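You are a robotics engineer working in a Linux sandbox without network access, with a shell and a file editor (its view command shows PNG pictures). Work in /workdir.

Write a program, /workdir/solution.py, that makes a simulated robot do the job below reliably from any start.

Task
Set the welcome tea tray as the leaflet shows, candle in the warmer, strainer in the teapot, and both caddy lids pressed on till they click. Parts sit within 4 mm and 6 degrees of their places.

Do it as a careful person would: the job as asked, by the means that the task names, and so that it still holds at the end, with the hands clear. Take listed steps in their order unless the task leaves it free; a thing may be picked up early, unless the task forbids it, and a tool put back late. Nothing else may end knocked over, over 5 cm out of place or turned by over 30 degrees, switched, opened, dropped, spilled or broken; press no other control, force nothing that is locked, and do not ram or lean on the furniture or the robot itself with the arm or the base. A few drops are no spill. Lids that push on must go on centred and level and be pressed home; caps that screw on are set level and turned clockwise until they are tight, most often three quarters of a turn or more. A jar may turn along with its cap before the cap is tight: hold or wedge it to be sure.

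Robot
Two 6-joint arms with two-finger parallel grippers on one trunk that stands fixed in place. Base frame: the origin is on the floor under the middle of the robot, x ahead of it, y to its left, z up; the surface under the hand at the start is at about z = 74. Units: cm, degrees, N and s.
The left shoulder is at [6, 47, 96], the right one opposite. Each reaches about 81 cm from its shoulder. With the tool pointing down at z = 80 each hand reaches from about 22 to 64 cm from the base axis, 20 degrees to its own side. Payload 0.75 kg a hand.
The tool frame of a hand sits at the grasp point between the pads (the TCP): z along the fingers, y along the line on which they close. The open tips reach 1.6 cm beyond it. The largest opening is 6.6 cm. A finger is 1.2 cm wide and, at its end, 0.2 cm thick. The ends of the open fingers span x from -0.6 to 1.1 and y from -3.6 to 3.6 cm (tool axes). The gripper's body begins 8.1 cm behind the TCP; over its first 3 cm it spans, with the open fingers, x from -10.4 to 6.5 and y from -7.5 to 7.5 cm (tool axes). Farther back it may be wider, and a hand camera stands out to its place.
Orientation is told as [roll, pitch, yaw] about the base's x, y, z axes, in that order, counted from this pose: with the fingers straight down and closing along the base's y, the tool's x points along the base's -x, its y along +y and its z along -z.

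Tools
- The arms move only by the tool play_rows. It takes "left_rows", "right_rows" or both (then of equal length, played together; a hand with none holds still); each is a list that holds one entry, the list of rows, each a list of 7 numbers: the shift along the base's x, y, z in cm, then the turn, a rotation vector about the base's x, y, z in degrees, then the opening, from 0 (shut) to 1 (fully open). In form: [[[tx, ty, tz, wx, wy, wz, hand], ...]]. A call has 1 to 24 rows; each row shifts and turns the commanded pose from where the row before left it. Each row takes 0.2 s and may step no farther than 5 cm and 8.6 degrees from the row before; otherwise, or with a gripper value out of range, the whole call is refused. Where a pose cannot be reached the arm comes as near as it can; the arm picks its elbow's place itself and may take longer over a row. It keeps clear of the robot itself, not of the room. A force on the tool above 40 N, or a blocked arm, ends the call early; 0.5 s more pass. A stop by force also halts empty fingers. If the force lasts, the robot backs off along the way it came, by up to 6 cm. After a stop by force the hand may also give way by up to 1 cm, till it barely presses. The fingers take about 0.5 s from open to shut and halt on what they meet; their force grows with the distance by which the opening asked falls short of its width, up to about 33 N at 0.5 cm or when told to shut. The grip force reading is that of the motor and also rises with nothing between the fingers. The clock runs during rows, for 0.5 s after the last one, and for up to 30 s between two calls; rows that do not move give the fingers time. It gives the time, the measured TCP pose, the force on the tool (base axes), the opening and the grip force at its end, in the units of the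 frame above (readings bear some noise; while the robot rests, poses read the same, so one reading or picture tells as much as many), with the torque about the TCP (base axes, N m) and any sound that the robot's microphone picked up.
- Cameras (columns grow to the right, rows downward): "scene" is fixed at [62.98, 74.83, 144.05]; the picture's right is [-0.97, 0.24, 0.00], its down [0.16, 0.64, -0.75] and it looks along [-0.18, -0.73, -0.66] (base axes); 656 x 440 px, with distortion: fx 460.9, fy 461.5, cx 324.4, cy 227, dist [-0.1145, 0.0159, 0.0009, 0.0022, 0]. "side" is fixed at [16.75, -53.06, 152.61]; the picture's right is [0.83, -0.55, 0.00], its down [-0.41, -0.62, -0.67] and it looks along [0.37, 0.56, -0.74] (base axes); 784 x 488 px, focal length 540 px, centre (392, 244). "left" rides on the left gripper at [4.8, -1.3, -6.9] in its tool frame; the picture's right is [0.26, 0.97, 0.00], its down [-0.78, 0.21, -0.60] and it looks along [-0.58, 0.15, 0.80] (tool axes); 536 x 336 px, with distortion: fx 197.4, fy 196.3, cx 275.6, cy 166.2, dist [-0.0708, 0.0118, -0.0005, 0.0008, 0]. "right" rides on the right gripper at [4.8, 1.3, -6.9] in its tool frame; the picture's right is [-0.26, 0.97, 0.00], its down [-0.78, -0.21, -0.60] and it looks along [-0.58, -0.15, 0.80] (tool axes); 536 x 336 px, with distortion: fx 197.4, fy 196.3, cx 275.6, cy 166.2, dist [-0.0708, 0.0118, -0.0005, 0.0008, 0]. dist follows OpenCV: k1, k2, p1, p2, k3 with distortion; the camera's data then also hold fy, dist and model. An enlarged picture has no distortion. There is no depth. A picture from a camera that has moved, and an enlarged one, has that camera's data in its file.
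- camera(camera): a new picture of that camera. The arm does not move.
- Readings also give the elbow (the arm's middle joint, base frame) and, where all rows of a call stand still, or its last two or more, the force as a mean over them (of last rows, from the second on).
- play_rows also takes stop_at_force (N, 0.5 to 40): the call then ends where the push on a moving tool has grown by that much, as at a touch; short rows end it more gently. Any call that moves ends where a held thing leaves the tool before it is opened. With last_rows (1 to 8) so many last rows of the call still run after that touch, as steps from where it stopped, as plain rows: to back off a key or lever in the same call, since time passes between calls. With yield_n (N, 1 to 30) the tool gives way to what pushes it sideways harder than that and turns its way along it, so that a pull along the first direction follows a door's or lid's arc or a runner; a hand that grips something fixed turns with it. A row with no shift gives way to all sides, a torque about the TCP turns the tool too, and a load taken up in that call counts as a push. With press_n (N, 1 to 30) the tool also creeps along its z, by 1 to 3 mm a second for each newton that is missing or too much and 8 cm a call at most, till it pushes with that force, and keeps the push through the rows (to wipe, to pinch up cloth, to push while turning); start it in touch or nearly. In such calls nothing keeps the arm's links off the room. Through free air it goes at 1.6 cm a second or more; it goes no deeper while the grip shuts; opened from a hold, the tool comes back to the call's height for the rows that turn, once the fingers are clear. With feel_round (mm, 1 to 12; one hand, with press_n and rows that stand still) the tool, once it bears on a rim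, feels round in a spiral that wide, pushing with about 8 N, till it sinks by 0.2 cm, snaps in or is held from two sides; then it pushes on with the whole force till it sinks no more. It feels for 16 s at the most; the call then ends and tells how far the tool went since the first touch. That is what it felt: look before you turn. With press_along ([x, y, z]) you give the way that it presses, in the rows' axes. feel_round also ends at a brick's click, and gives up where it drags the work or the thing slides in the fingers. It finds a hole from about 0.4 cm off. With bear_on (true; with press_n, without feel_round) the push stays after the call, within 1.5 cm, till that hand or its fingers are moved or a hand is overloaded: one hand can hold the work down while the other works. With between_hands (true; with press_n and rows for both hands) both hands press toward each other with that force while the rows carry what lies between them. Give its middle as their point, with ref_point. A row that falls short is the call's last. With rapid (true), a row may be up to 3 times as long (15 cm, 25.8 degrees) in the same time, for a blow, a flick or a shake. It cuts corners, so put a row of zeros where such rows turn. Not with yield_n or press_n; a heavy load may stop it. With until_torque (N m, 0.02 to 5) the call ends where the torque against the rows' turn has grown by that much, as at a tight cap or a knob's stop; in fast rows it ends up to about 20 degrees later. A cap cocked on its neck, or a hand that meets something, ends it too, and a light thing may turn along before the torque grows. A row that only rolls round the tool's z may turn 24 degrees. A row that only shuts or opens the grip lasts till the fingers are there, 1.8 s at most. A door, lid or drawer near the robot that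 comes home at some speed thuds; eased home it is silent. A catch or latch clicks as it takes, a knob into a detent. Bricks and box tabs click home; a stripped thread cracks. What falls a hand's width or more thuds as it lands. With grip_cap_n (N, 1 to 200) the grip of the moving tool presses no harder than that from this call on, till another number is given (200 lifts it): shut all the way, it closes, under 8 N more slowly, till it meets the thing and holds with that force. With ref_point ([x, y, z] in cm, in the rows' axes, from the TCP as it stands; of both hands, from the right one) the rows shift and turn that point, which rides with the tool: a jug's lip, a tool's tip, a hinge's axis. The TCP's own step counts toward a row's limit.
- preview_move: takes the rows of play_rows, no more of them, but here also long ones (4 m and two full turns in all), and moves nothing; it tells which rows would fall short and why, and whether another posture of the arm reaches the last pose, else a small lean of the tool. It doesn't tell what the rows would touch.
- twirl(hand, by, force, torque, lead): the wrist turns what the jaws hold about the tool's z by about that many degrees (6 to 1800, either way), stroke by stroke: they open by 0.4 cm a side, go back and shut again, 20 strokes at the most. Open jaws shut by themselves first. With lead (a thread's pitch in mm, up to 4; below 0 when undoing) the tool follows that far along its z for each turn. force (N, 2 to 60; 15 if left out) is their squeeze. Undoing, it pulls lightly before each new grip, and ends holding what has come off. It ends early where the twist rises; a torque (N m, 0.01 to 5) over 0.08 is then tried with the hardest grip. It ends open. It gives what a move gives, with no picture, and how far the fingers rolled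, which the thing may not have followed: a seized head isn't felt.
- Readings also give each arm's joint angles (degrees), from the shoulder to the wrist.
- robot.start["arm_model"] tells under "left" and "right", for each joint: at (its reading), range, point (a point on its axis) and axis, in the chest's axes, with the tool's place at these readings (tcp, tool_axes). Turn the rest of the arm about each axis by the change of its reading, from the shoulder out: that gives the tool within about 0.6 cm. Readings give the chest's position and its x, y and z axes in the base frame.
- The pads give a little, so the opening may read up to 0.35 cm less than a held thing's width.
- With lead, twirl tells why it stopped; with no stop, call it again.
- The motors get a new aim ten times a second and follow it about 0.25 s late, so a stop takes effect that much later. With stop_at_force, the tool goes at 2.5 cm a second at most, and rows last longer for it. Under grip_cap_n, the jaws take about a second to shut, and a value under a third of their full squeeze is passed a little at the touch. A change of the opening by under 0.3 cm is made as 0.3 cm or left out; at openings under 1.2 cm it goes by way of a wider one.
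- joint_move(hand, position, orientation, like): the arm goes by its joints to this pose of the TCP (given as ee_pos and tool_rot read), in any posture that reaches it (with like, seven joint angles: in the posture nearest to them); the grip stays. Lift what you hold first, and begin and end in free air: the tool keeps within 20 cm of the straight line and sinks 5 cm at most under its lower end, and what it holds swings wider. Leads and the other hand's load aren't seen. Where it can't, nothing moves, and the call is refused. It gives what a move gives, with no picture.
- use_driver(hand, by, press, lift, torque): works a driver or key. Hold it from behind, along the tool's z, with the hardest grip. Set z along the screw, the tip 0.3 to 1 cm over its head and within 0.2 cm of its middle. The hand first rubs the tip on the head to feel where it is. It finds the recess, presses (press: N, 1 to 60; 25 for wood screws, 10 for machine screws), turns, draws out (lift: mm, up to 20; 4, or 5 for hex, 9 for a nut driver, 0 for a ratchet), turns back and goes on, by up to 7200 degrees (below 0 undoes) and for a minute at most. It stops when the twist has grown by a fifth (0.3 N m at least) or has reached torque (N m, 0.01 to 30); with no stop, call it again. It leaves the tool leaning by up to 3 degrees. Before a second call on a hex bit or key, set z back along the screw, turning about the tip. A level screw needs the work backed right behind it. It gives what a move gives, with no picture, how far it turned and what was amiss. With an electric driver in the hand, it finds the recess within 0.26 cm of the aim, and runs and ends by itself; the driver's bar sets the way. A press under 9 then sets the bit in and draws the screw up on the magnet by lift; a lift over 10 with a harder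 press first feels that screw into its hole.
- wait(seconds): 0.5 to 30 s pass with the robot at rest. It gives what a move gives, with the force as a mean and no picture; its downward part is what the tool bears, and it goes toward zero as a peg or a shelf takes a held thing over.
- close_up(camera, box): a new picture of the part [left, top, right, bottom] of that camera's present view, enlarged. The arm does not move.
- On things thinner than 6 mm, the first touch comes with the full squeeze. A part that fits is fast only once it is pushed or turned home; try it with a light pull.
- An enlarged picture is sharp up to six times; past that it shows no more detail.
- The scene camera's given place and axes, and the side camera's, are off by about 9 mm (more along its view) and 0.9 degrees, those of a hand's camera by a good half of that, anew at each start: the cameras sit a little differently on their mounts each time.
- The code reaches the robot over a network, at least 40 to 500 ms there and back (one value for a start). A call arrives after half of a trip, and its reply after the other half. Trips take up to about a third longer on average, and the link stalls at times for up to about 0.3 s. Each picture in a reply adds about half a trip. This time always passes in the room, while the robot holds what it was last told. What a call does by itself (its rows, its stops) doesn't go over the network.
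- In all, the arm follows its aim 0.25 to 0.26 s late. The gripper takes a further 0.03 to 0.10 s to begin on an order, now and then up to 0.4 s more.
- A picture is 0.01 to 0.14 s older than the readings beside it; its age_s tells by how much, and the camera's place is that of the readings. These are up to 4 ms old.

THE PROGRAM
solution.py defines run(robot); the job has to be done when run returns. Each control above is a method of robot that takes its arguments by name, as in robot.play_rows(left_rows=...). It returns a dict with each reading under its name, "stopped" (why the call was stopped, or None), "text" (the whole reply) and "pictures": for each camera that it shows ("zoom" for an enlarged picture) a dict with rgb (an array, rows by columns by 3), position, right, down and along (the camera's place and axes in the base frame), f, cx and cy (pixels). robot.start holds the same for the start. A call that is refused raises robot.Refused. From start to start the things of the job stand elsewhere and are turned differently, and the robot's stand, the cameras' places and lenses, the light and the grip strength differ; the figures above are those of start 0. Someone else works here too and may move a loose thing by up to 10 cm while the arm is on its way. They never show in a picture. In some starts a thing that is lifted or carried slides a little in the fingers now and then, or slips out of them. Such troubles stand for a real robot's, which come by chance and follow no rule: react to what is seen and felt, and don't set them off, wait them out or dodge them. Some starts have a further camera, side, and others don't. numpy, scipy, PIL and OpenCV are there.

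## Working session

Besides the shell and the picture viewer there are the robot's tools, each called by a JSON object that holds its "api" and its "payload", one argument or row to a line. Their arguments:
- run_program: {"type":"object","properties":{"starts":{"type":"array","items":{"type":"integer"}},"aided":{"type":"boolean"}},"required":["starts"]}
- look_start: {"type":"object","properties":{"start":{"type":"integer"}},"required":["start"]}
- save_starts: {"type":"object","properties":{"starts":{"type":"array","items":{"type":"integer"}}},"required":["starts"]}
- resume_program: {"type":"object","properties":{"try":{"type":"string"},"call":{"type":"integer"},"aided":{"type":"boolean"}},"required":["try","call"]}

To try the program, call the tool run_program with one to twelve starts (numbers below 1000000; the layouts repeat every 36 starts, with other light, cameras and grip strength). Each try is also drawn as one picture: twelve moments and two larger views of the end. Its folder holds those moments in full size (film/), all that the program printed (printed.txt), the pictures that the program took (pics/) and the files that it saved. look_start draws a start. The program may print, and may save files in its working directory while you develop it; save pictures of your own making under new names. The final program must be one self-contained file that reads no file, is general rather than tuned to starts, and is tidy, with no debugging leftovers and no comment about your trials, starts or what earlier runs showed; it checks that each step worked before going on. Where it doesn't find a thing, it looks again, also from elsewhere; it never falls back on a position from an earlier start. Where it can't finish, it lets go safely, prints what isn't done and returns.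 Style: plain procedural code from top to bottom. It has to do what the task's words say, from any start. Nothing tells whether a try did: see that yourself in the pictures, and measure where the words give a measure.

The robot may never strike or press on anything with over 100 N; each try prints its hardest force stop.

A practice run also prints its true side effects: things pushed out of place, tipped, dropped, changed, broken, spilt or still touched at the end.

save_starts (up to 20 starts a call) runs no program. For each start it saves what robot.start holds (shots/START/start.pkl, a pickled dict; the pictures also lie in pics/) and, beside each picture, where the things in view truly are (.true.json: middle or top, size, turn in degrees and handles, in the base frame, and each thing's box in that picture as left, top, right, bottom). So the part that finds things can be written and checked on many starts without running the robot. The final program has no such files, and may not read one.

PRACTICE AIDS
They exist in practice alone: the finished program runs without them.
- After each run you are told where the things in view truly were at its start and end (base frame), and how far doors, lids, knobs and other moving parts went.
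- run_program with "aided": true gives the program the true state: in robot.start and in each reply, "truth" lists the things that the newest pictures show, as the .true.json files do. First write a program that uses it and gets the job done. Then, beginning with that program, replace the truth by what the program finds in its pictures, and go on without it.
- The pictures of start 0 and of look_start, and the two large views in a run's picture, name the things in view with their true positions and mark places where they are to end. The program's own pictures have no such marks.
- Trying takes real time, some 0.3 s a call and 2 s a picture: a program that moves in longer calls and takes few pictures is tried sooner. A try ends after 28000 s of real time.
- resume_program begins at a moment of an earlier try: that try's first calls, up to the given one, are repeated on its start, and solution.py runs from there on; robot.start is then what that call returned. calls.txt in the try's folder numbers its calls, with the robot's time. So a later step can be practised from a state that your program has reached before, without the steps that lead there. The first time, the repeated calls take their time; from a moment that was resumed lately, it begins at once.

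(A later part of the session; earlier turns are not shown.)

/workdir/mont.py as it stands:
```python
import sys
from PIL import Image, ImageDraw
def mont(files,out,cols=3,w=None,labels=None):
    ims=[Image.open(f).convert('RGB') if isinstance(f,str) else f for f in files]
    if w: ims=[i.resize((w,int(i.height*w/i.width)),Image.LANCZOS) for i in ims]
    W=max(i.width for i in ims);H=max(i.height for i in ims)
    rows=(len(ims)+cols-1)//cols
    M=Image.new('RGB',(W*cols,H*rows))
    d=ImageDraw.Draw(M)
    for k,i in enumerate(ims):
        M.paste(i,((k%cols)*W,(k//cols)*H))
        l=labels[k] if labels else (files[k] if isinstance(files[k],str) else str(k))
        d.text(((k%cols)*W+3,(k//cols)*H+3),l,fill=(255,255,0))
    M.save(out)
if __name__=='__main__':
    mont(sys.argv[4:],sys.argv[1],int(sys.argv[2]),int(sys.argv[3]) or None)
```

```bash
cd /workdir; cat src/d_arms.py src/h_survey.py; cat devtail.py x_low.py
```

```text
# ------------------------------------------------------------------ the arms
# The motors sag and stick, so each joint is told more than it is to go: ARMS keeps what it was last told ("aim"),
# where it reads ("q") and by how much it sags. "errors" are what the cameras tell about the readings: six joint
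# offsets, and six numbers of slack in the tool's own frame.

HANDS = ("left", "right")
SIDE = {"left": -1, "right": 1}
SHOULDER = {"left": np.array([6.0, 47.0, 96.0]), "right": np.array([6.0, -47.0, 96.0])}
UPPER_ARM, BEND, FOREARM, HAND = np.hypot(30, 6), np.degrees(np.arctan2(6, 30)), 30.0, 20.0
LOWEST = np.array([-170, -100, 19, -170, 10, -170])
HIGHEST = np.array([170, 69.8, 170, 170, 122, 170])
SAG = np.array([0, 1.1, 0.6, 0, 0.1, 0])
STICK = np.array([0.22, 0.72, 0.42, 0.18, 0.18, 0.25])
STIFFNESS = np.array([0.75, 4.6, 4.0, 0.18, 0.65, 0.18])  # N m per degree
DOWN = np.diag([-1.0, 1.0, -1.0])
ARMS, SOUNDS = {}, []


class Trouble(Exception):
    """A step did not go as planned."""


def arm_poses(hand, q):
    """The elbow's place and the tool's pose for joint angles."""
    waist = rot("z", SIDE[hand] * q[..., 0])
    elbow = SHOULDER[hand] + (waist @ rot("y", q[..., 1] + BEND))[..., 2] * UPPER_ARM
    forearm = waist @ rot("y", q[..., 1] + q[..., 2])
    R = forearm @ rot("z", SIDE[hand] * q[..., 3]) @ rot("y", q[..., 4]) @ rot("z", SIDE[hand] * q[..., 5])
    return elbow, pose(R, elbow + forearm[..., 2] * FOREARM + R[..., 2] * HAND)


def joint_angles(hand, T):
    """Joint angles for tool poses; the arm is straight where a pose is too far."""
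    x, y, z = np.moveaxis(T[..., :3, 3] - HAND * T[..., :3, 2] - SHOULDER[hand], -1, 0)
    elbow = np.arccos(np.clip((x * x + y * y + z * z - UPPER_ARM ** 2 - FOREARM ** 2) / (2 * UPPER_ARM * FOREARM), -1, 1))
    shoulder = np.arctan2(np.hypot(x, y), z) - np.arctan2(FOREARM * np.sin(elbow), UPPER_ARM + FOREARM * np.cos(elbow))
    waist, shoulder, elbow = np.degrees([np.arctan2(y, x), shoulder, elbow])
    M = (rot("z", waist) @ rot("y", shoulder + elbow)).swapaxes(-1, -2) @ T[..., :3, :3]
    twist, pitch, roll = np.degrees([np.arctan2(M[..., 1, 2], M[..., 0, 2]), np.arccos(np.clip(M[..., 2, 2], -1, 1)),
                                     np.arctan2(M[..., 2, 1], -M[..., 2, 0])])
    return np.stack([SIDE[hand] * waist, shoulder - BEND, elbow + BEND, SIDE[hand] * twist, pitch, SIDE[hand] * roll], -1)


def true_tool(hand, q=None, errors=None):
    """Where the fingers truly are at these readings."""
    errors = ARMS[hand]["errors"] if errors is None else errors
    return arm_poses(hand, (ARMS[hand]["q"] if q is None else q) + errors[:6])[1] @ nudged(np.eye(4), errors[6:])


def readings_for(hand, T):
    """The readings at which the fingers truly have these poses."""
    errors = ARMS[hand]["errors"]
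    return joint_angles(hand, T @ inverse(nudged(np.eye(4), errors[6:]))) - errors[:6]


def within_reach(hand, T, elbow=LOWEST[2]):
    """Readings for the poses, or for the nearest ones toward the shoulder that leave the elbow bent so far."""
    back = unit((SHOULDER[hand] - T[..., :3, 3] + HAND * T[..., :3, 2]) * (1, 1, 0))
    pull, step = np.full(T.shape[:-2], 12.75), 6.4
    for _ in range(8):
        q = readings_for(hand, shifted(T, (pull - step)[..., None] * back))
        pull, step = pull - step * ((q[..., 2] >= elbow) & (q[..., 1] <= HIGHEST[1])), step / 2
    return np.clip(readings_for(hand, shifted(T, pull[..., None] * back)), LOWEST - 3, HIGHEST + 3)


def with_bent_elbow(hand, T, ends):
    """Readings for poses on a way. Away from its ends the elbow stays bent: a straight arm reads false forces."""
    gaps = [np.linalg.norm(T[..., :3, 3] - true_tool(hand, q)[:3, 3], axis=-1) for q in ends]
    return within_reach(hand, T, np.min([q[2] + 4 * gap for q, gap in zip(ends, gaps)], 0).clip(LOWEST[2], 36))


def tool_pose(place, azimuth, tilt=0.0):
    """Fingers down, closing level, then tilted toward the azimuth. The camera is on the far side from it."""
    return pose(rot("z", azimuth) @ rot("y", -tilt) @ DOWN, place)


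def take_readings(reply):
    if reply.get("heard"):
        SOUNDS.append(str(reply["heard"]))
    for hand, arm in ARMS.items():
        if hand + "_ee_pos" not in reply:
            continue
        R = Rotation.from_euler("xyz", reply[hand + "_tool_rot"], degrees=True).as_matrix() @ DOWN
        arm["read"], arm["width"] = pose(R, reply[hand + "_ee_pos"]), reply[hand + "_width"]
        q = np.delete(np.array(reply[hand + "_joint angles"], float), 2)
        poses = arm_poses(hand, q + np.vstack([np.zeros(6), 0.1 * np.eye(6)]))[1]
        weights = np.array([30, 30, 30, 8, 8, 8])
        J = np.array([difference(T, poses[0]) * 10 * weights for T in poses[1:]]).T
        arm["q"] = q + np.linalg.solve(J.T @ J + 100 * np.eye(6), J.T @ (difference(arm["read"], poses[0]) * weights))
    return reply


def eased(length):
    """Positions along a way, a step of 1 at the most, that speed up and slow down gently."""
    count = 2
    while True:
        k = np.arange(count)
        steps = np.minimum(1, np.minimum(0.2 + 0.3 * k, 0.06 + 0.1 * k[::-1] + 0.045 * k[::-1] ** 2))
        if steps.sum() >= length:
            return np.cumsum(steps) * length / steps.sum()
        count += 1


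def rows_through(hand, aims, pace):
    """Rows that take the arm through these aims, in calls of at most 24, each with the aim at its end."""
    fine = np.vstack([np.linspace(a, b, 8, endpoint=False) for a, b in zip(aims, aims[1:])] + [aims[-1]])
    poses = arm_poses(hand, fine)[1]
    shifts = np.linalg.norm(np.diff(poses[:, :3, 3], axis=0), axis=1)
    turns = Rotation.from_matrix(poses[1:, :3, :3] @ poses[:-1, :3, :3].swapaxes(1, 2)).magnitude()
    sizes = np.max([shifts / 4.3, np.degrees(turns) / 7.6, abs(np.diff(fine, axis=0)).max(1) / 12], 0)
    way = np.r_[0, np.cumsum(sizes / pace + 1e-9)]
    count = int(way[-1] / 19.5) + 1
    calls, last = [], poses[0]
    for k in range(count):
        marks = k * way[-1] / count + eased(way[-1] / count)
        q = np.array([np.interp(marks, way, fine[:, j]) for j in range(6)]).T
        rows = []
        for T in arm_poses(hand, q)[1]:
            rows.append(difference(T, last).tolist() + [ARMS[hand]["opening"]])
            last = T
        calls.append((rows, q[-1]))
    return calls


def play(robot, hand, rows, **options):
    reply = take_readings(robot.play_rows(**{hand + "_rows": [rows]}, **options))
    if reply["stopped"]:
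        ARMS[hand]["aim"], ARMS[hand]["astray"] = ARMS[hand]["q"] - ARMS[hand]["sag"], True
    return reply


def aim_through(robot, hand, aims, pace):
    for rows, aim in rows_through(hand, [ARMS[hand]["aim"]] + aims, pace):
        ARMS[hand]["aim"] = aim
        reply = play(robot, hand, rows)
        if reply["stopped"]:
            raise Trouble(f"the {hand} arm was {reply['stopped']}")
    return reply


def move(robot, hand, way, pace=1.0, free=True):
    """Takes the joints through these readings. Only a move through free air tells about the sag."""
    arm = ARMS[hand]
    start, lead, aims = arm["q"], arm["aim"] - arm["q"] + arm["sag"], []
    for before, q in zip([start] + list(way), way):
        moving = abs(q - before) > 0.02
        lead = np.where(moving, STICK * np.sign(q - before), lead)
        if before is start:
            aims.append(start - arm["sag"] + lead)
        aims.append(np.clip(q - arm["sag"] + lead, LOWEST - 4, HIGHEST + (4, 0.1, 4, 4, 4, 4)))
    aim_through(robot, hand, aims, pace)
    if free:
        lag = arm["q"] - arm["aim"]
        followed = moving & ((arm["q"] - start) * np.sign(lead) > 0.03) | (abs(q - start) > 3)
        sag = np.where(followed, lag + lead.clip(-STICK, STICK), np.clip(arm["sag"], lag - STICK, lag + STICK))
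        sag = np.where(moving & ~followed, lag + np.sign(lead) * (STICK - 0.1), sag)
        arm["sag"] = arm["sag"] + (sag - arm["sag"]) * np.clip(0.35 + abs(sag - arm["sag"]) / 2, 0, 0.85)


def straight_way(hand, start, goal):
    step = difference(goal, start)
    count = int(max(np.linalg.norm(step[:3]) / 1.5, np.linalg.norm(step[3:]) / 8)) + 1
    return list(within_reach(hand, np.array([nudged(start, step * k / count) for k in range(1, count + 1)])))


def levers(hand, q, point):
    """A point of the tool: its place, and how far it goes for one degree of each joint."""
    places = apply(true_tool(hand, q + np.vstack([np.zeros(6), 0.1 * np.eye(6)])), point[None])[:, 0]
    return places[0], (places[1:] - places[0]).T * 10


def push_offsets(hand, q, point, force):
    """How far beyond their readings the joints are to be told to go for a push straight down at this point."""
    return -np.degrees(levers(hand, q, point)[1][2]) / 100 * force / STIFFNESS


def rise_by(robot, hand, height, pace=0.5):
    move(robot, hand, straight_way(hand, true_tool(hand), raised(true_tool(hand), height)), pace)


def way_to(hand, goal, point):
    """A straight way that brings a point of the tool to its place in the goal; if short, with the wrist at rest."""
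    q, place = ARMS[hand]["q"].copy(), apply(goal, point)
    if np.linalg.norm(apply(true_tool(hand), point) - place) < 2:
        for _ in range(4):
            here, J = levers(hand, q, point)
            q[:3] += np.linalg.solve(J[:, :3].T @ J[:, :3] + 2e-4 * np.eye(3), J[:, :3].T @ (place - here))
        T = true_tool(hand, q)
        if (np.linalg.norm(difference(T, goal)[3:]) < 1.8 and np.linalg.norm(apply(T, point) - place) < 0.03
                and q[2] > LOWEST[2] - 3 and q[1] < HIGHEST[1] + 0.3):
            return [q]
    return straight_way(hand, true_tool(hand), goal)


def steer(robot, hand, goal, point, sideways=0.05, upward=0.12, tries=6):
    """Moves till the point of the tool reads as near to its place as asked. Gives what is left over."""
    for attempt in range(tries + 1):
        miss = apply(true_tool(hand), point) - apply(goal, point)
        turn = np.linalg.norm(difference(true_tool(hand), goal)[3:])
        if attempt == tries or np.hypot(*miss[:2]) < sideways and abs(miss[2]) < upward and turn < 2.2:
            return miss
        move(robot, hand, way_to(hand, goal, point), 0.5)


def set_fingers(robot, hand, width, force=200):
    ARMS[hand]["opening"] = float(np.clip(width / OPEN, 0, 1))
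    return play(robot, hand, [[0, 0, 0, 0, 0, 0, ARMS[hand]["opening"]]] * 2, grip_cap_n=force)


def go_by_joints(robot, hand, T):
    """A move to a pose that is given outright, so that the arm's aim is known again."""
    arm, q = ARMS[hand], joint_angles(hand, T)
    angles = Rotation.from_matrix(T[:3, :3] @ DOWN).as_euler("xyz", degrees=True)
    take_readings(robot.joint_move(hand=hand, position=T[:3, 3].tolist(), orientation=angles.tolist(),
                                   like=np.insert(q, 2, 0).tolist()))
    arm.update(aim=q, sag=SAG.copy(), astray=False)


# ------------------------------------------------------------------ the first look round

# Where a hand looks from: bearing from its shoulder toward the middle, distance, height, tilt, turn.
PARKED = (0, 32, 102, -10, 0)
LOOKOUTS = [(16, 58, 98, 10, 30), (28, 60, 98, 15, -30), (44, 58, 98, 10, 10), (46, 40, 102, -15, -30),
            (30, 42, 100, -10, 50), (20, 33, 100, -15, 0)]
LAPS = [(0, 0, 0, 0, 0), (-6, -2, -1, 0, -25), (5, -4, -1, -5, 20)]


def lookout(hand, bearing, reach, height, tilt, turn):
    place = SHOULDER[hand] + rot("z", SIDE[hand] * bearing) @ (reach, 0, height - SHOULDER[hand][2])
    return tool_pose(place, SIDE[hand] * (bearing + turn), tilt)


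def travel(robot, hand, goal, pace=1.0):
    """Takes a hand over all things to the goal, with the other hand out of its way."""
    for other in HANDS:
        if other != hand and not ARMS[other]["parked"]:
            park(robot, other)
    ARMS[hand]["parked"] = False
    if ARMS[hand]["astray"]:
        move(robot, hand, with_bent_elbow(hand, raised(true_tool(hand), np.arange(1, 5.0)), [ARMS[hand]["q"]]), 0.5)
        go_by_joints(robot, hand, arm_poses(hand, ARMS[hand]["aim"])[1])
    move(robot, hand, way_over(hand, goal), pace)


def open_on_the_way(robot, hand, width=OPEN):
    """Sets the opening for the coming moves. First the hand rises, if the fingers have no room for it."""
    lifts = np.arange(0, 12.0)
    gaps = room(apply(raised(true_tool(hand), lifts), finger_points(width, 1.2)), standing()).min(1)
    if width > ARMS[hand]["width"] + 0.3 and gaps[0] < 1.0 < gaps.max():
        rise_by(robot, hand, lifts[np.argmax(gaps > 1.0)])
    ARMS[hand]["opening"] = width / OPEN


def park(robot, hand):
    open_on_the_way(robot, hand)
    move(robot, hand, way_over(hand, lookout(hand, *PARKED)))
    ARMS[hand]["parked"] = True


def walk_round(robot, lap):
    """Takes a picture from each lookout of both hands; each lap from other sides. The arms begin and end parked."""
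    views = []
    for hand in HANDS:
        for numbers in np.vstack([np.add(LOOKOUTS, LAPS[lap % len(LAPS)]), PARKED]):
            move(robot, hand, [joint_angles(hand, lookout(hand, *numbers))])
            views.append(take_view(robot, hand))
    return views


def start_up(robot):
    for store in (THINGS, WORLD, SOUNDS):
        store.clear()
    WORLD["doubt"] = np.eye(24 + 6 * len(KINDS))
    for hand in HANDS:
        ARMS[hand] = {"errors": np.zeros(12), "opening": 1.0, "parked": True}
    for hand in HANDS:
        go_by_joints(robot, hand, lookout(hand, *PARKED))


def calibrate(views):
    """Finds the tray and, from how it shows in the views, the errors of both arms. False if it does not show."""
    for hand in HANDS:
        own = [view for view in views if view["hand"] == hand]
        calibrate_mount(hand, own)
        learn_table_colour(hand, [prepare(view) for view in own])
    spotted = sorted(((spot_tray(view), view) for view in views), key=lambda pair: -pair[0][0])
    T = spotted[0][0][1]
    for tries in (4000, 1000):
        tray = put_on_map("tray", T, 2.0 if tries > 1000 else 0.5)
        for hand in HANDS:
            forget(hand, np.diag(np.r_[OFFSETS, SLACK] ** 2))
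        good = {view["hand"] for (score, _), view in spotted if score > 0.25 and agreement(observe(view, tries)) > 0.5}
        T = tray["pose"]
    return len(good) == len(HANDS)


def map_things(views):
    """Finds the things that are not on the map yet, and refines everything with them."""
    for _ in range(2):
        missing = [name for name in KINDS if name not in THINGS]
        if missing:
            for name, guess in spot_things(views, missing).items():
                put_on_map(name, guess["pose"])
            for view in views:
                observe(view)
    map_clutter(views)


def survey(robot):
    """Calibrates the arms and maps the table, with more laps if something does not show."""
    views = []
    for lap in range(len(LAPS)):
        new = walk_round(robot, lap)
        views += new
        if "clutter" in WORLD or calibrate(views):
            for view in new:
                prepare(view)
            map_things(views)
            WORLD["tray home"] = THINGS["tray"]["pose"]
            if len(THINGS) == len(KINDS):
                break
    for view in views: snapshot(view)  #D
    return "clutter" in WORLD
import pickle, time
np.set_printoptions(precision=2,suppress=True,linewidth=200,floatmode="fixed")
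DEV={"calls":0,"truth":None,"t":0,"snaps":[],"moves":[],"log":None,"t0":time.time()}
NAMES={'welcome tea tray':'tray','teapot warmer':'warmer','warmer candle':'candle','steel warmer ring':'ring','green teapot':'teapot','tea strainer':'strainer','teapot lid':'lid','white tea cup':'cup','milk portion':'milk','green tea caddy':'caddy','red tea caddy':'caddy','caddy lid':'cap'}
def note(*a):
    if DEV["log"] is None: DEV["log"]=open("log.txt","w")
    DEV["log"].write("%d|"%DEV["calls"]+" ".join(map(str,a))+"\n"); DEV["log"].flush()
def snapshot(view):
    with open("snaps.pkl","ab") as f:
        pickle.dump(dict(call=view["call"],hand=view["hand"],pose=view["pose"],q=view["q"],read=view["read"],tool=view["tool"],found=view.get("found"),truth=view["truth"],
            arm={k:v for k,v in ARMS[view["hand"]].items()},things={n:{k:tuple(v) if k=='rule' else v for k,v in t.items()} for n,t in THINGS.items()},
            world=dict(WORLD) if view.get("found") is not None else None,arms={h:dict(a) for h,a in ARMS.items()}),f)
class Spy:
    def __init__(self,robot): self.robot,self.Refused,self.start=robot,robot.Refused,robot.start
    def __getattr__(self,name):
        def call(**k):
            r=getattr(self.robot,name)(**k); DEV["calls"]+=1; DEV["last"]=r
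            if name=="camera": DEV["truth"]=r.get("truth")
            else:
                extra=[l for l in r["text"].split("\n") if l and not l.startswith(("left","right","chest","t:"))]
                if extra or r["stopped"]: note("      >>",r["stopped"],extra)
                with open("moves.pkl","ab") as f: pickle.dump(dict(call=DEV["calls"],name=name,k=k,aims={h:a.get("aim") for h,a in ARMS.items()},r={a:b for a,b in r.items() if a not in("text","pictures","truth")}),f)
            return r
        return call
_take_view=take_view
def take_view(robot,hand):
    v=_take_view(robot,hand); v["call"]=DEV["calls"]; v["truth"]=DEV["truth"]; return v
_run=run
def run(robot):
    try: _run(Spy(robot))
    except Exception:
        import traceback; note(traceback.format_exc()); raise
    finally: note("real %.0f cpu %.0f"%(time.time()-DEV["t0"],time.process_time()))
OFF_CENTRE.update(strainer=0.12, lid=0.16)
```

```bash
cd /workdir; cat src/c_edges.py; cat t_19.py; cat lg.py; cat sh.sh
```

```text
# ------------------------------------------------------------------ pictures and edges
# A thing is a dict with "name", "kind" and "pose". A view is a picture with the pose of its camera.

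FAR = 500.0


def make_view(picture):
    axes = np.array([picture["right"], picture["down"], picture["along"]], float).T
    rgb = np.ascontiguousarray(picture["rgb"], np.uint8)
    read = pose(Rotation.from_matrix(axes).as_matrix(), picture["position"])
    return {"rgb": rgb, "read": read, "pose": read.copy(), "f": picture["f"],
            "scale": np.array([picture["f"], picture.get("fy") or picture["f"]]),
            "centre": np.array([picture["cx"], picture["cy"]]),
            "dist": np.zeros(5) if picture.get("dist") is None else np.array(picture["dist"], float),
            "log": cv2.GaussianBlur(np.log(rgb.astype(np.float32) + 25), (0, 0), 0.7),
            "fingers": np.full(rgb.shape[:2], FAR, np.float32)}


def to_pixels(view, local):
    """Pixels of points given in the camera's frame; far outside the picture where they are not in front."""
    depth = np.maximum(local[..., 2], 0.1)
    x, y = local[..., 0] / depth, local[..., 1] / depth
    k1, k2, p1, p2, k3 = view["dist"]
    r2 = np.minimum(x * x + y * y, 4.0)
    k = np.maximum(1 + r2 * (k1 + r2 * (k2 + r2 * k3)), 0.7)
    bent = np.stack([x * k + 2 * p1 * x * y + p2 * (r2 + 2 * x * x), y * k + p1 * (r2 + 2 * y * y) + 2 * p2 * x * y], -1)
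    return bent * view["scale"] + view["centre"] - 0.5


def project(view, points):
    return to_pixels(view, apply(inverse(view["pose"]), points))


def in_picture(view, pixels, border=0):
    height, width = view["rgb"].shape[:2]
    return ((pixels[..., 0] >= border) & (pixels[..., 0] <= width - 1 - border)
            & (pixels[..., 1] >= border) & (pixels[..., 1] <= height - 1 - border))


def lookup(image, pixels):
    """Image values at an array of pixels."""
    flat = pixels.reshape(-1, 2).astype(np.float32)
    padded = np.zeros((len(flat) // 1024 + 1, 1024, 2), np.float32)
    padded.reshape(-1, 2)[:len(flat)] = flat
    values = cv2.remap(image, padded, None, cv2.INTER_LINEAR, borderMode=cv2.BORDER_REPLICATE)
    return values.reshape(padded.size // 2, -1)[:len(flat)].reshape(pixels.shape[:-1] + image.shape[2:])


def draw_fingers(view, mount, width):
    """Notes for each pixel of a hand's view how far away the finger is that shows there."""
    sections = apply(inverse(mount), finger_sections(np.linspace(1.6, -7.2, 23), width))
    for piece in np.concatenate([sections[:, :-1], sections[:, 1:]], 2).swapaxes(0, 1).reshape(-1, 8, 3):
        if piece[:, 2].min() > 0.5:
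            hull = cv2.convexHull(np.rint(to_pixels(view, piece)).astype(np.int32))
            cv2.fillConvexPoly(view["fingers"], hull, float(np.linalg.norm(piece, axis=1).mean() - 0.3))
    view["fingers"] = cv2.erode(view["fingers"], np.ones((7, 7), np.uint8))


def in_sight(view, points, pixels):
    """Which points lie in the picture and are not behind the fingers."""
    return in_picture(view, pixels, 1) & (lookup(view["fingers"], pixels)
                                          > np.linalg.norm(points - view["pose"][:3, 3], axis=-1))


def hidden(points, eye, things):
    """Which of the points lie behind one of the things, seen from the eye."""
    ways, lengths = unit(eye - points), np.linalg.norm(eye - points, axis=1)
    blocked = np.zeros(len(points), bool)
    for thing in things:
        radius, height = extent(thing["kind"])
        back = inverse(thing["pose"])
        P, W = apply(back, points), ways @ back[:3, :3].T
        middle = np.array([0, 0, height / 2])
        nearest = np.einsum("ij,ij->i", middle - P, W)
        half = radius ** 2 + height ** 2 / 4 - ((P + nearest[:, None] * W - middle) ** 2).sum(1)
        half = np.sqrt(np.maximum(half, 0))
        t, end = np.maximum(nearest - half, 0.12), np.minimum(nearest + half, lengths)
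        live = np.flatnonzero((t < end) & ~blocked)
        for _ in range(40):
            if not len(live):
                break
            gap = distance(thing["kind"], P[live] + t[live, None] * W[live])
            blocked[live[gap < -0.06]] = True
            t[live] += np.maximum(gap, 0.12)
            live = live[(gap >= -0.06) & (t[live] < end[live])]
    return blocked


def outline(view, thing, things, spacing=4.0):
    """The thing's edges that this view can see: points, and normals square to edge and line of sight."""
    eye, kind = view["pose"][:3, 3], thing["kind"]
    local_eye = apply(inverse(thing["pose"]), eye)
    step = spacing * max(np.linalg.norm(local_eye) - 2, 6) / view["f"]
    parts = (finger_edges(step) if kind == "fingers" else tray_edges(local_eye, step) if kind == "tray"
             else round_edges(kind, local_eye, step))
    points = apply(thing["pose"], np.vstack([p for p, _ in parts]))
    normals = np.cross(np.vstack([t for _, t in parts]) @ thing["pose"][:3, :3].T, unit(points - eye))
    keep = in_sight(view, points, project(view, points)) & (np.linalg.norm(normals, axis=1) > 0.25)
    points, normals = points[keep], unit(normals[keep])
    if kind != "fingers" and len(points):
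        keep = ~hidden(points, eye, [thing] + [other for other in things if other is not thing])
        points, normals = points[keep], normals[keep]
    return points, normals


def find_edges(view, points, normals, reach):
    """Searches across each edge point. Gives the best few offsets in pixels, their weights and a pixel's size."""
    depth = np.linalg.norm(points - view["pose"][:3, 3], axis=1, keepdims=True)
    pixels = project(view, points)
    across = project(view, points + normals * depth / view["f"]) - pixels
    size = depth[:, 0] / np.linalg.norm(across, axis=1) / view["f"]
    across = unit(across)
    offsets = np.arange(-reach - 1.5, reach + 1.6, 0.5)
    line = pixels[:, None] + offsets[None, :, None] * across[:, None]
    side = across[:, None, ::-1] * (-1, 1)
    values = lookup(view["log"], line) + lookup(view["log"], line + side) + lookup(view["log"], line - side)
    slope = np.linalg.norm(values[:, 2:] - values[:, :-2], axis=2) / 3
    before, here, after = slope[:, :-2], slope[:, 1:-1], slope[:, 2:]
    strength = np.where((here > before) & (here >= after) & in_sight(view, points[:, None], line[:, 2:-2]), here, 0)
    where = offsets[2:-2] + 0.25 * (before - after) / np.minimum(before - 2 * here + after, -1e-9)
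    best = np.argsort(-strength, axis=1)[:, :4]
    strength, where = np.take_along_axis(strength, best, 1), np.take_along_axis(where, best, 1)
    weight = strength ** 2 / (strength ** 2 + 0.04 ** 2)
    return where * (weight > 0), weight, size


def fit_edges(view, shown, things, loose, expected, doubt, reaches=(4, 2)):
    """Moves the loose items (things, or the view itself) till the edges of the shown things fit the picture.

    expected and doubt are the items' poses and their joint covariance as known before. Gives the covariance
    afterwards and, by name, the share of each shown thing's edge points that were found and their number.
    """
    slots = {id(item): slice(6 * k, 6 * k + 6) for k, item in enumerate(loose)}
    prior, found = np.linalg.inv(doubt), {}
    for reach in reaches:
        blocks = []
        for thing in shown:
            points, normals = outline(view, thing, things)
            if len(points) < 6:
                continue
            where, weight, size = find_edges(view, points, normals, reach)
            J = np.zeros((len(points), len(prior)))
            for item, sign in ((view, -1), (thing, 1)):
                if id(item) in slots:
                    lever = np.radians(np.cross(points - item["pose"][:3, 3], normals))
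                    J[:, slots[id(item)]] = sign * np.c_[normals, lever] / size[:, None]
            trust = np.full(len(points), min(1, 60 / len(points)) ** 0.5 / 4)
            blocks.append((J, where, weight, trust, thing["name"]))
        if not blocks:
            break
        J, where, weight, trust = (np.concatenate([block[k] for block in blocks]) for k in range(4))
        start = np.concatenate([difference(item["pose"], before) for item, before in zip(loose, expected)])
        step, finest = np.zeros(len(prior)), max(reach / 6, 0.5)
        for sigma in np.r_[np.geomspace(reach / 2, finest, 6), finest, finest]:
            miss = where - (J @ step)[:, None]
            share = weight ** 2 * np.exp(-0.5 * (miss / sigma) ** 2)
            share *= (trust / (share.sum(1) + 0.12) / sigma ** 2)[:, None]
            A = (J * share.sum(1, keepdims=True)).T @ J + prior
            step += np.linalg.solve(A, J.T @ (share * miss).sum(1) - prior @ (start + step))
        doubt = np.linalg.inv(A)
        for item in loose:
            item["pose"] = nudged(item["pose"], step[slots[id(item)]])
        found = {name: (float(((abs(where - (J @ step)[:, None]) < 1.0) * weight).max(1).mean()), len(J))
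                 for J, where, weight, _, name in blocks}
    return doubt, found


def edge_distances(view):
    """For eight edge directions, how far each pixel is from an edge that runs that way."""
    if "edges" not in view:
        smooth = cv2.GaussianBlur(view["log"], (0, 0), 0.6)
        gx, gy = cv2.Sobel(smooth, -1, 1, 0) / 8, cv2.Sobel(smooth, -1, 0, 1) / 8
        xx, yy, xy = (gx * gx).sum(2), (gy * gy).sum(2), (gx * gy).sum(2)
        angle, size = 0.5 * np.arctan2(2 * xy, xx - yy), np.sqrt(xx + yy)
        gx, gy = (np.clip(size * w * 20000, -32000, 32000).astype(np.int16) for w in (np.cos(angle), np.sin(angle)))
        edge = cv2.Canny(gx, gy, 400, 900, L2gradient=True) > 0
        maps = [cv2.distanceTransform((~(edge & (abs(np.sin(angle - k * np.pi / 8)) < 0.36))).astype(np.uint8),
                                      cv2.DIST_L2, 3) for k in range(8)]
        view["edges"] = np.minimum(np.array(maps), 60).astype(np.float16)
    return view["edges"]


def match_scores(view, local, directions, sigma):
    """How well sets of edge points (set, point, xyz in the camera's frame) lie on edges of the picture."""
    pixels = to_pixels(view, local)
    inside = in_picture(view, pixels)
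    index = np.where(inside[..., None], pixels + 0.5, 0).astype(int)
    gap = edge_distances(view)[directions, index[..., 1], index[..., 0]].astype(np.float32)
    inside &= view["fingers"][index[..., 1], index[..., 0]] > np.linalg.norm(local, axis=-1)
    return np.where(inside, 1 / (1 + (gap / sigma) ** 2), 0.3)


def edge_directions(view, points, normals):
    eye = view["pose"][:3, 3]
    way = project(view, points + 0.01 * np.cross(normals, unit(points - eye))) - project(view, points)
    return np.rint(np.arctan2(way[:, 0], -way[:, 1]) * 8 / np.pi).astype(int) % 8


def outline_scores(view, thing, shifts):
    """How well the thing's outline lies on edges of the picture after each of these shifts."""
    points, normals = outline(dict(view, fingers=np.full((2, 2), FAR, np.float32)), thing, [], 6.0)
    if len(points) < 10:
        return np.full(len(shifts), 0.3)
    local = apply(inverse(view["pose"]), points + shifts[:, None])
    return match_scores(view, local, edge_directions(view, points, normals), 2.5).mean(1)


def search(view, item, shown, things, doubt, tries=800):
    """Coarse search for the pose of the view or of one thing, as far afield as the covariance says."""
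    edges = [outline(view, thing, things, 7.0) for thing in shown]
    points, normals = np.vstack([p for p, _ in edges]), np.vstack([n for _, n in edges])
    if len(points) < 12:
        return 0.0
    random = np.random.default_rng(0)
    pick = random.permutation(len(points))[:160]
    points, directions = points[pick], edge_directions(view, points[pick], normals[pick])
    root = np.linalg.cholesky(doubt)
    origin, back = item["pose"][:3, 3], inverse(view["pose"])
    draws = random.standard_normal((2 * tries, 6)) * 1.2
    draws[0] = 0
    for sigma, width in ((4.0, 0.45), (3.0, 0.25), (2.2, 0.14), (1.6, 0.08), (1.3, 0.04), (1.2, 0)):
        steps = draws @ root.T
        turns = Rotation.from_rotvec(steps[:, 3:], degrees=True).as_matrix()
        if item is view:
            moved = (points - origin - steps[:, None, :3]) @ turns + origin
        else:
            moved = (points - origin) @ turns.transpose(0, 2, 1) + origin + steps[:, None, :3]
        scores = match_scores(view, apply(back, moved), directions, sigma).mean(1)
        order = np.argsort(0.003 * (draws ** 2).sum(1) - scores)
        best = draws[order[:30]]
        draws = np.vstack([best, best[random.integers(30, size=tries) * random.integers(31, size=tries) // 30]
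                           + random.standard_normal((tries, 6)) * width * random.uniform(0.3, 1.5, (tries, 1))])
    item["pose"] = nudged(item["pose"], steps[order[0]])
    return float(scores[order[0]])
from dev import *
import dev
from t_job import setup
def costs(T):
    filled,out=[{"kind":"tray","pose":T}],[]
    for step in STEPS:
        ends=[{"kind":KINDS[p],"pose":T@seat_pose(p)} for p in step]
        for p,end in zip(step,ends):
            tools=end["pose"]@grip_poses(end["kind"])
            out.append(min(hold_costs(h,tools,release_width(end),SEATS[p][2]+.5,filled,[end]).min() for h in HANDS))
        filled+=ends
    return np.array(out)
setup(19); home=THINGS['tray']['pose']; print(home[:3,3],heading(home[:,0])); print([p for s in STEPS for p in s])
np.set_printoptions(precision=1)
for dx,dy in ((0,0),(-4,0),(-3,-3),(-3,3),(-8,0),(-8,-5),(-8,5),(-12,0),(-12,-6)):
    for turn in (-28,-14,0,14,28):
        print(dx,dy,turn,costs(nudged(home,np.r_[dx,dy,0,0,0,turn])))
print([(s,round(heading(truth(s)[0]['pose'][:,0]))) for s in range(36)])
import pickle,sys,numpy as np
def loadall(p):
    out=[]
    with open(p,'rb') as f:
        while True:
            try: out.append(pickle.load(f))
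            except EOFError: return out

def restore(run,call,D):
    """Loads the state of the look at this call into the namespace D; gives the view."""
    import glob,copy
    S=loadall(f'/workdir/runs/{run}/snaps.pkl')
    s=[v for v in S if v['call']==call][-1]
    w=[v for v in S if v['world'] and v['call']>=call][0]
    D['ARMS'].clear(); D['ARMS'].update(copy.deepcopy(s['arms'])); D['THINGS'].clear(); D['THINGS'].update(copy.deepcopy(s['things']))
    D['WORLD'].clear(); D['WORLD'].update(copy.deepcopy(w['world']))
    for t in D['THINGS'].values():
        for k,v in dict(lost=False,seat=None,clicked=False,askew=False).items(): t.setdefault(k,v)
        if 'rule' in t: t['rule']=D['Grip'](*t['rule'])
    f=picture(run,call)
    v=D['load'](f); v.update(hand=s['hand'],tool=s['tool']); D['prepare'](v); v['pose']=s['pose']; v['found']=s['found']; v['truth']=s['truth']; v['file']=f
    return v


def picture(run,call):
    import glob,os
    calls=[int(l.split()[0]) for l in open(f'/workdir/runs/{run}/calls.txt') if l.split()[-1]=='camera']
    F=sorted(glob.glob(f'/workdir/runs/{run}/pics/*.png'),key=lambda f:int(os.path.basename(f).split('_')[0]))
    return [f for f in F if not os.path.basename(f).startswith('000')][calls.index(call)]
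#!/bin/bash
# sh.sh run_start from to [filter]
awk -F'|' -v a=$2 -v b=$3 '$1>=a && $1<=b' runs/$1/log.txt | grep -v "${4:-zzzz}" | cut -c1-${5:-170}
```

```bash
cd /workdir; export OMP_NUM_THREADS=1 OPENBLAS_NUM_THREADS=1; time python3 t_19.py; cat t_job.py; cat dev.py
```

```text
[61.2 -4.2 74. ] 96.00000000000001
['warmer', 'candle', 'ring', 'teapot', 'strainer', 'lid', 'green', 'red', 'cap 1', 'cap 2', 'cup 1', 'cup 2', 'milk 1', 'milk 2']
0 0 -28 [0.6 2.5 0.9 0.6 1.1 0.6 0.8 0.8 1.2 1.1 inf inf 1.5 inf]
0 0 -14 [0.6 2.8 1.  0.6 1.1 0.6 0.8 0.7 1.2 1.1 inf 5.  2.5 inf]
0 0 0 [0.6 3.3 1.  0.6 1.1 0.6 0.8 0.7 1.2 1.1 inf 1.6 inf inf]
0 0 14 [0.7 5.1 1.  0.6 1.1 0.6 0.9 0.7 1.2 1.  inf 1.  inf inf]
0 0 28 [ 0.7 19.9  1.   0.7  1.2  0.7  0.8  0.7  1.1  1.   2.3  0.7  inf  inf]
-4 0 -28 [0.6 1.9 0.9 0.6 1.1 0.6 0.7 0.7 1.1 1.  inf 5.6 1.4 3.1]
-4 0 -14 [0.6 2.  0.9 0.6 1.1 0.6 0.7 0.6 1.1 1.  inf 1.6 1.9 inf]
-4 0 0 [ 0.6  2.1  0.9  0.6  1.1  0.6  0.7  0.6  1.1  1.  14.1  0.9  3.5  inf]
-4 0 14 [0.6 2.5 0.9 0.6 1.1 0.6 0.8 0.6 1.1 1.  1.6 0.7 inf inf]
-4 0 28 [0.7 3.3 1.  0.6 1.1 0.6 0.8 0.6 1.  1.  1.2 0.7 inf inf]
-3 -3 -28 [0.6 1.8 0.9 0.6 1.  0.6 0.8 0.7 1.2 1.1 inf inf 1.4 3.1]
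-3 -3 -14 [0.6 1.9 0.9 0.6 1.1 0.6 0.8 0.7 1.2 1.1 inf 4.3 1.9 inf]
-3 -3 0 [0.6 2.  0.9 0.6 1.1 0.6 0.9 0.7 1.2 1.  inf 1.4 3.6 inf]
-3 -3 14 [0.6 2.3 0.9 0.6 1.1 0.6 0.9 0.7 1.1 1.  inf 0.9 inf inf]
-3 -3 28 [0.6 3.  1.  0.6 1.1 0.6 0.7 0.6 1.  1.  2.1 0.7 inf inf]
-3 3 -28 [0.6 2.4 0.9 0.6 1.1 0.6 0.7 0.7 1.1 1.  inf 4.8 1.4 4.4]
-3 3 -14 [0.6 2.5 0.9 0.6 1.1 0.6 0.7 0.6 1.1 1.  inf 1.4 2.1 inf]
-3 3 0 [0.6 3.  1.  0.6 1.1 0.6 0.7 0.6 1.1 1.  3.2 0.8 inf inf]
-3 3 14 [0.7 4.3 1.  0.6 1.1 0.6 0.7 0.6 1.1 1.  1.4 0.7 inf inf]
-3 3 28 [ 0.7 14.   1.   0.7  1.1  0.6  0.7  0.6  1.1  1.   1.   0.6  inf  inf]
-8 0 -28 [ 0.6  1.7  0.9  0.5  1.   0.5  0.7  0.6  1.1  1.  12.   1.8  1.2  2.1]
-8 0 -14 [0.6 1.7 0.9 0.5 1.  0.5 0.7 0.6 1.  1.  2.6 1.  1.5 4.3]
-8 0 0 [0.6 1.8 0.9 0.6 1.  0.6 0.7 0.6 1.1 1.  1.6 0.7 2.2 inf]
-8 0 14 [0.6 1.9 0.9 0.6 1.1 0.6 0.7 0.6 1.1 1.  1.  0.6 inf inf]
-8 0 28 [0.6 2.1 0.9 0.6 1.1 0.6 0.7 0.6 1.  1.  0.8 0.6 inf inf]
-8 -5 -28 [0.5 1.6 0.9 0.5 1.  0.5 0.8 0.7 1.1 1.1 2.6 1.3 1.2 1.8]
-8 -5 -14 [0.5 1.7 0.9 0.5 1.  0.5 0.8 0.6 1.1 1.  2.9 1.4 1.5 3.3]
-8 -5 0 [0.6 1.7 0.9 0.5 1.  0.5 0.8 0.6 1.1 1.  2.9 1.  2.1 inf]
-8 -5 14 [ 0.6  1.7  0.9  0.5  1.   0.5  0.8  0.6  1.   1.   1.6  0.7 16.4  inf]
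-8 -5 28 [0.6 1.8 0.9 0.6 1.  0.6 0.7 0.6 1.  1.  1.2 0.7 inf inf]
-8 5 -28 [0.6 1.9 0.9 0.6 1.1 0.6 0.6 0.6 1.  1.  1.7 1.2 1.3 2.4]
-8 5 -14 [0.6 2.  0.9 0.6 1.1 0.6 0.6 0.6 1.  1.  1.2 0.8 1.6 inf]
-8 5 0 [0.6 2.1 0.9 0.6 1.1 0.6 0.6 0.6 1.  0.9 1.  0.6 2.8 inf]
-8 5 14 [0.6 2.4 0.9 0.6 1.1 0.6 0.6 0.6 1.  0.9 0.8 0.6 inf inf]
-8 5 28 [0.6 3.1 1.  0.6 1.1 0.6 0.6 0.6 1.  0.9 0.7 0.6 inf inf]
-12 0 -28 [0.5 1.7 0.9 0.5 1.  0.5 0.6 0.6 1.  1.  1.8 1.1 1.1 1.6]
-12 0 -14 [0.5 1.7 0.9 0.5 1.  0.5 0.6 0.6 1.  1.  1.2 0.7 1.3 2.4]
-12 0 0 [0.5 1.7 0.9 0.5 1.  0.5 0.6 0.6 1.  1.  1.  0.6 1.7 inf]
-12 0 14 [0.6 1.7 0.9 0.5 1.  0.5 0.6 0.6 1.  1.  0.8 0.6 3.2 inf]
-12 0 28 [0.6 1.8 0.9 0.6 1.  0.6 0.7 0.6 1.  1.  0.7 0.6 inf inf]
-12 -6 -28 [0.5 1.6 0.9 0.5 1.  0.5 0.7 0.6 1.  1.  1.2 0.8 1.1 1.5]
-12 -6 -14 [0.5 1.6 0.9 0.5 1.  0.5 0.7 0.6 1.  1.  1.2 0.9 1.3 1.9]
-12 -6 0 [0.5 1.6 0.9 0.5 1.  0.5 0.7 0.6 1.  1.  1.2 0.8 1.6 4.3]
-12 -6 14 [0.5 1.6 0.9 0.5 1.  0.5 0.8 0.6 1.  1.  1.1 0.7 2.4 inf]
-12 -6 28 [0.5 1.7 0.9 0.5 1.  0.5 0.7 0.6 0.9 0.9 0.9 0.6 inf inf]
[(0, -85), (1, -90), (2, -95), (3, -82), (4, -90), (5, -87), (6, -98), (7, -86), (8, -87), (9, -87), (10, -90), (11, -89), (12, -91), (13, -93), (14, -92), (15, -91), (16, -88), (17, -88), (18, -91), (19, 96), (20, -98), (21, -91), (22, -95), (23, -90), (24, -90), (25, -85), (26, -87), (27, -86), (28, -91), (29, -84), (30, -89), (31, -94), (32, -87), (33, -90), (34, -87), (35, 91)]
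# plays the job on the true layout without a robot
from dev import *
import dev
v0=None
def setup(s):
    THINGS.clear(); WORLD.clear(); WORLD["doubt"]=np.eye(24+6*len(KINDS))
    for h in HANDS: ARMS[h]={"errors":np.zeros(12),"opening":1.0,"width":6.6,"parked":True}
    for t in truth(s): put_on_map(t['name'],t['pose'])
    WORLD['clutter']=np.full((132,224),20,np.float32); WORLD['front']=27.; WORLD['tray home']=THINGS['tray']['pose']
def play_job(s,prep=None):
    setup(s); LOG.clear(); tries=collections.Counter(); t0=time.process_time(); worst=0
    if prep: prep()
    for _ in range(40):
        got=[]
        def slide(robot,end,hand,grip): THINGS['tray']['pose']=end
        dev.take=lambda robot,leg: got.append(leg); dev.slide_tray=slide
        if settle_tray(None,tries):
            if not got: continue
            leg=got[0]
        else: leg=next_leg(tries)
        if leg is None: break
        t=leg['thing']; worst=max(worst,leg['cost'])
        t.update(rule=leg['rule'],grip=inverse(leg['grip']),held=True,hand=leg['hand'],seat=None,goal=leg['place'],spot=leg['spot'],stalls=0)
        place,end=destination(t); t.update(held=False,seat=place,pose=end); enter(t,end,True)
        LOG.append('%s%s:%s%d/%.0f'%(t['name'].replace(' ',''),'' if place else '~',leg['hand'][0].upper(),round(180-lean(leg['grip'])),leg['cost']))
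    print(s,'%.0fs'%(time.process_time()-t0),'worst %.0f'%worst,' '.join(l for l in LOG if l[0]=='[' or '~' in l or float(l.split('/')[1])>9),'OPEN' if open_places() else '',open_places() or '',flush=True)
if __name__=='__main__':
    for s in map(int,sys.argv[1:]): play_job(s)
import glob,json,pickle,time,os,sys
for _f in sorted(glob.glob('/workdir/src/[a-y]_*.py')): exec(compile(open(_f).read(),_f,'exec'))
from mont import mont
from PIL import Image
np.set_printoptions(precision=2,suppress=True,linewidth=220)
KIND={'welcome tea tray':'tray','teapot warmer':'warmer','warmer candle':'candle','steel warmer ring':'ring','green teapot':'teapot','tea strainer':'strainer','teapot lid':'lid','white tea cup':'cup','milk portion':'milk','green tea caddy':'caddy','red tea caddy':'caddy','caddy lid':'cap'}
def load_pic(path):
    d=json.load(open(path[:-4]+'.json')); d['rgb']=cv2.imread(path)[:,:,::-1].copy(); return d
def load(path): return make_view(load_pic(path))
def from_truth(L):
    out=[]
    for t in L:
        if t['name'] not in KIND: continue
        k=KIND[t['name']]; x,y,z=t['centre']; T=upright(x,y,t['foot_top_z'][0],t['yaw'])
        if k=='teapot': T[:3,3]-=T[:3,0]*0.5
        nm=t['name'].split()[0] if k=='caddy' else k
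        if k in('cup','milk','cap'): nm+=' %d'%(1+sum(o['kind']==k for o in out))
        out.append(dict(kind=k,name=nm,pose=T))
    return out
def truth(s):
    from lay import things
    return from_truth(things(s%36))
def draw(view,things,zoom=2,crop=None,dots=True):
    im=cv2.resize(view['rgb'],None,fx=zoom,fy=zoom,interpolation=cv2.INTER_CUBIC)
    for t in things:
        P,N=outline(view,t,things,5 if dots else 4)
        if not len(P): continue
        for u in (project(view,P)+.5)*zoom-.5: cv2.circle(im,(int(u[0]*16),int(u[1]*16)),12,(255,0,255),-1,cv2.LINE_AA,4)
    if crop is not None: im=im[int(crop[1]*zoom):int(crop[3]*zoom),int(crop[0]*zoom):int(crop[2]*zoom)]
    return Image.fromarray(im)
ON=[.1,.1,.02,.05,.05,.01]

LOG=[]
def note(*a): LOG.append('['+' '.join(map(str,a)).strip()+']')
def snapshot(v): pass
real	0m13.819s
user	0m12.849s
sys	0m1.049s
```

```bash
cd /workdir; ls runs/019_start199 | head -30; ls runs | tail -30; ls runs/019_start199/film
```

```text
calls.txt
film
film.png
log.txt
moves.pkl
pics
printed.txt
snaps.pkl
solution.py
016_start2
016_start4
017_start0
017_start1
017_start2
017_start4
018_start149
018_start151
018_start154
018_start159
018_start161
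018_start165
018_start167
018_start168
018_start170
018_start173
018_start175
018_start178
019_start183
019_start186
019_start189
019_start191
019_start194
019_start197
019_start199
019_start201
019_start202
019_start205
019_start208
019_start211
00_0s.png
01_69s.png
02_118s.png
03_193s.png
04_273s.png
05_423s.png
06_588s.png
07_850s.png
08_997s.png
09_1226s.png
10_1432s.png
11_1728s.png
```

```bash
cd /workdir; grep -n "TROUBLE\|find\|LOST" runs/019_start199/log.txt | head -30; ./sh.sh 019_start199 95 135 "lower\|>>" 150 | head -70
```

```text
146:234|TROUBLE the right arm was stopped in row 11 (right hand): the held thing left the tool; the commanded pose is now the measured one
147:235|find teapot right [ 50.16 -13.23  74.00]
98|   in hand 0.77 [-0.01 -0.02  0.05  0.39  0.02  0.00]
98|   down? [-0.03 -0.03  0.13] highest 0.19 lean 0.8
99|   sprang [-0.06 -0.04 -0.02] 5
101|   let go level 0.85 [-0.05 -0.05 -0.04] askew 0.86 [-0.06 -0.05 -0.04] lean 0.3 turn 0.0
101|   seat warmer lost False
101|candle -> candle right cost 4.9 tilt 12 spot False
103|   locate 0.67 [ 0.01  0.01 -0.01 -0.00  0.02  0.00]
106|   locate 0.81 [-0.00 -0.00  0.01  0.01 -0.02 -0.00]
107|   grip miss [-0.03  0.08 -0.09] width 3.69
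108|  set down candle None [38.50 -9.50 74.00] lean 0
110|   in hand 0.76 [ 0.03 -0.05  0.02 -0.34  0.11  0.03]
113|   in hand 0.78 [-0.05 -0.04  0.28  0.52  0.58 -0.16]
113|   down? [ 0.06  0.03 -0.18] highest -0.11 lean 2.1
114|   sprang [0.12 0.02 0.15] 5
116|   let go level 0.70 [-0.10 -0.01 -0.03] askew 0.65 [-0.08 -0.01 -0.11] lean 0.9 turn 0.0
116|   seat None lost False
116|candle -> candle right cost 5.4 tilt 15 spot False
118|   locate 0.68 [-0.00  0.00 -0.01 -0.01  0.02  0.00]
121|   locate 0.74 [-0.01 -0.01  0.02  0.01 -0.02 -0.00]
122|   grip miss [ 0.00 -0.08 -0.16] width 3.69
123|  set down candle candle [ 59.31 -12.52  75.08] lean 0
125|   in hand 0.78 [-0.02 -0.05 -0.10  2.06  0.65 -0.53]
127|   in hand 0.78 [ 0.01  0.00 -0.01 -1.10  0.24  0.35]
131|   in hand 0.77 [ 0.08  0.01  0.11 -1.26  3.31  0.45]
131|   down? [-0.05 -0.07  0.01] highest 0.15 lean 4.6
132|   sprang [-0.09  0.12 -0.00] 0
134|   let go level 0.77 [ 0.03 -0.05 -0.07] askew 0.79 [-0.02 -0.09 -0.08] lean 3.0 turn 0.0
134|   seat candle lost False
134|ring -> ring left cost 7.1 tilt 18 spot True
```

```bash
cd /workdir; ./sh.sh 019_start199 225 290 "lower" 170 | head -70; cat t_rec.py
```

```text
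226|   locate 0.77 [-0.01 -0.00  0.01  0.02 -0.00 -0.62]
231|   locate 0.79 [-0.01  0.00  0.01  0.03 -0.01  0.10]
232|   grip miss [-0.13  0.02  0.05] width 5.95
233|  set down teapot teapot [ 59.33 -12.48  79.05] lean 0
234|      >> stopped in row 11 (right hand): the held thing left the tool; the commanded pose is now the measured one ['stopped in row 11 (right hand): the held thing lef
234|TROUBLE the right arm was stopped in row 11 (right hand): the held thing left the tool; the commanded pose is now the measured one
235|find teapot right [ 50.16 -13.23  74.00]
239|   recognise level 0.29 [ 51.42 -13.22  74.00] lean 0 False
239|   recognise askew 0.46 [ 51.02 -12.98  75.24] lean 20
241|   recognise level 0.33 [ 51.32 -13.22  73.99] lean 0 False
241|   recognise askew 0.40 [ 50.97 -13.09  75.12] lean 20
243|   recognise level 0.34 [ 51.46 -13.10  74.01] lean 0 False
243|   recognise askew 0.40 [ 51.14 -12.75  75.15] lean 20
272|   recognise level 0.35 [ 51.00 -13.49  74.02] lean 0 False
272|   recognise askew 0.40 [ 51.04 -12.71  75.24] lean 20
from dev import *
import dev; from lg import *
D=vars(dev)
v=restore('013_start1',114,D); t=THINGS['strainer']; t['lost']=True; print(t['pose'][:3,3])
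t0=time.process_time(); print(recognise([v],t,np.clip(t['pose'][:2,3]+[(-16,-16),(16,16)],*AREA)),t['pose'][:3,3],t['askew'],time.process_time()-t0); print(LOG); LOG.clear()
for sh in ((3,2,5),(8,-5,10),(-4,8,-15)):
    v=restore('013_start16',176,D) if 0 else restore('013_start2',177,D)
    for n in('warmer','ring'): THINGS[n]['seat']=n
    M=nudged(THINGS['tray']['pose'],np.r_[sh[0],sh[1],0,0,0,sh[2]])@inverse(THINGS['tray']['pose'])
    for n in('tray','warmer','ring'): THINGS[n]['pose']=M@THINGS[n]['pose']
    t0=time.process_time(); print(recognise_tray([v]),time.process_time()-t0,LOG); LOG.clear()
print([ (T[:3,3],180-lean(T)) for p in ((35,20,74),(60,0,74),(74,-20,74)) for T in viewpoints('right',np.array(p))])
# post-release tests
for run,items in (('013_start16',[(52,'warmer'),(74,'candle'),(95,'ring'),(118,'teapot'),(137,'strainer'),(156,'lid'),(177,'green'),(221,'cap 1'),(265,'cup 1'),(306,'milk 1')]),('013_start2',[(52,'warmer'),(73,'candle'),(95,'ring'),(121,'teapot'),(189,'green'),(213,'red'),(279,'cup 1')]),):
  for call,n in items:
    v=restore(run,call,D); t=THINGS[n]; t['lost']=True
    for m in SEATS:
        if m==n: break
    for m in ('warmer','ring','teapot','strainer','green','red'): THINGS[m]['seat']=m if THINGS[m]['pose'][2,3]>74.4 else None
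    T=t['pose']; foot=place_of(n)[:3,3]
    if n=='cap 1': T=pose(T[:3,:3],foot)
    a,A=try_pose([v],t,pose(levelled(T)[:3,:3],foot),doubt_of(t,.1,.05,.4),300); b,B=try_pose([v],t,T,doubt_of(t,.3,.3,5),1500)
    tr=[(x['tilt'],x['foot_top_z']) for x in v['truth'] if KIND.get(x['name'])==t['kind'] and np.linalg.norm(np.array(x['centre'][:2])-foot[:2])<3]
    print(call,n,'level %.2f'%a,A[:3,3]-foot,'askew %.2f'%b,B[:3,3]-foot,'lean %.1f'%lean(B),tr)
```

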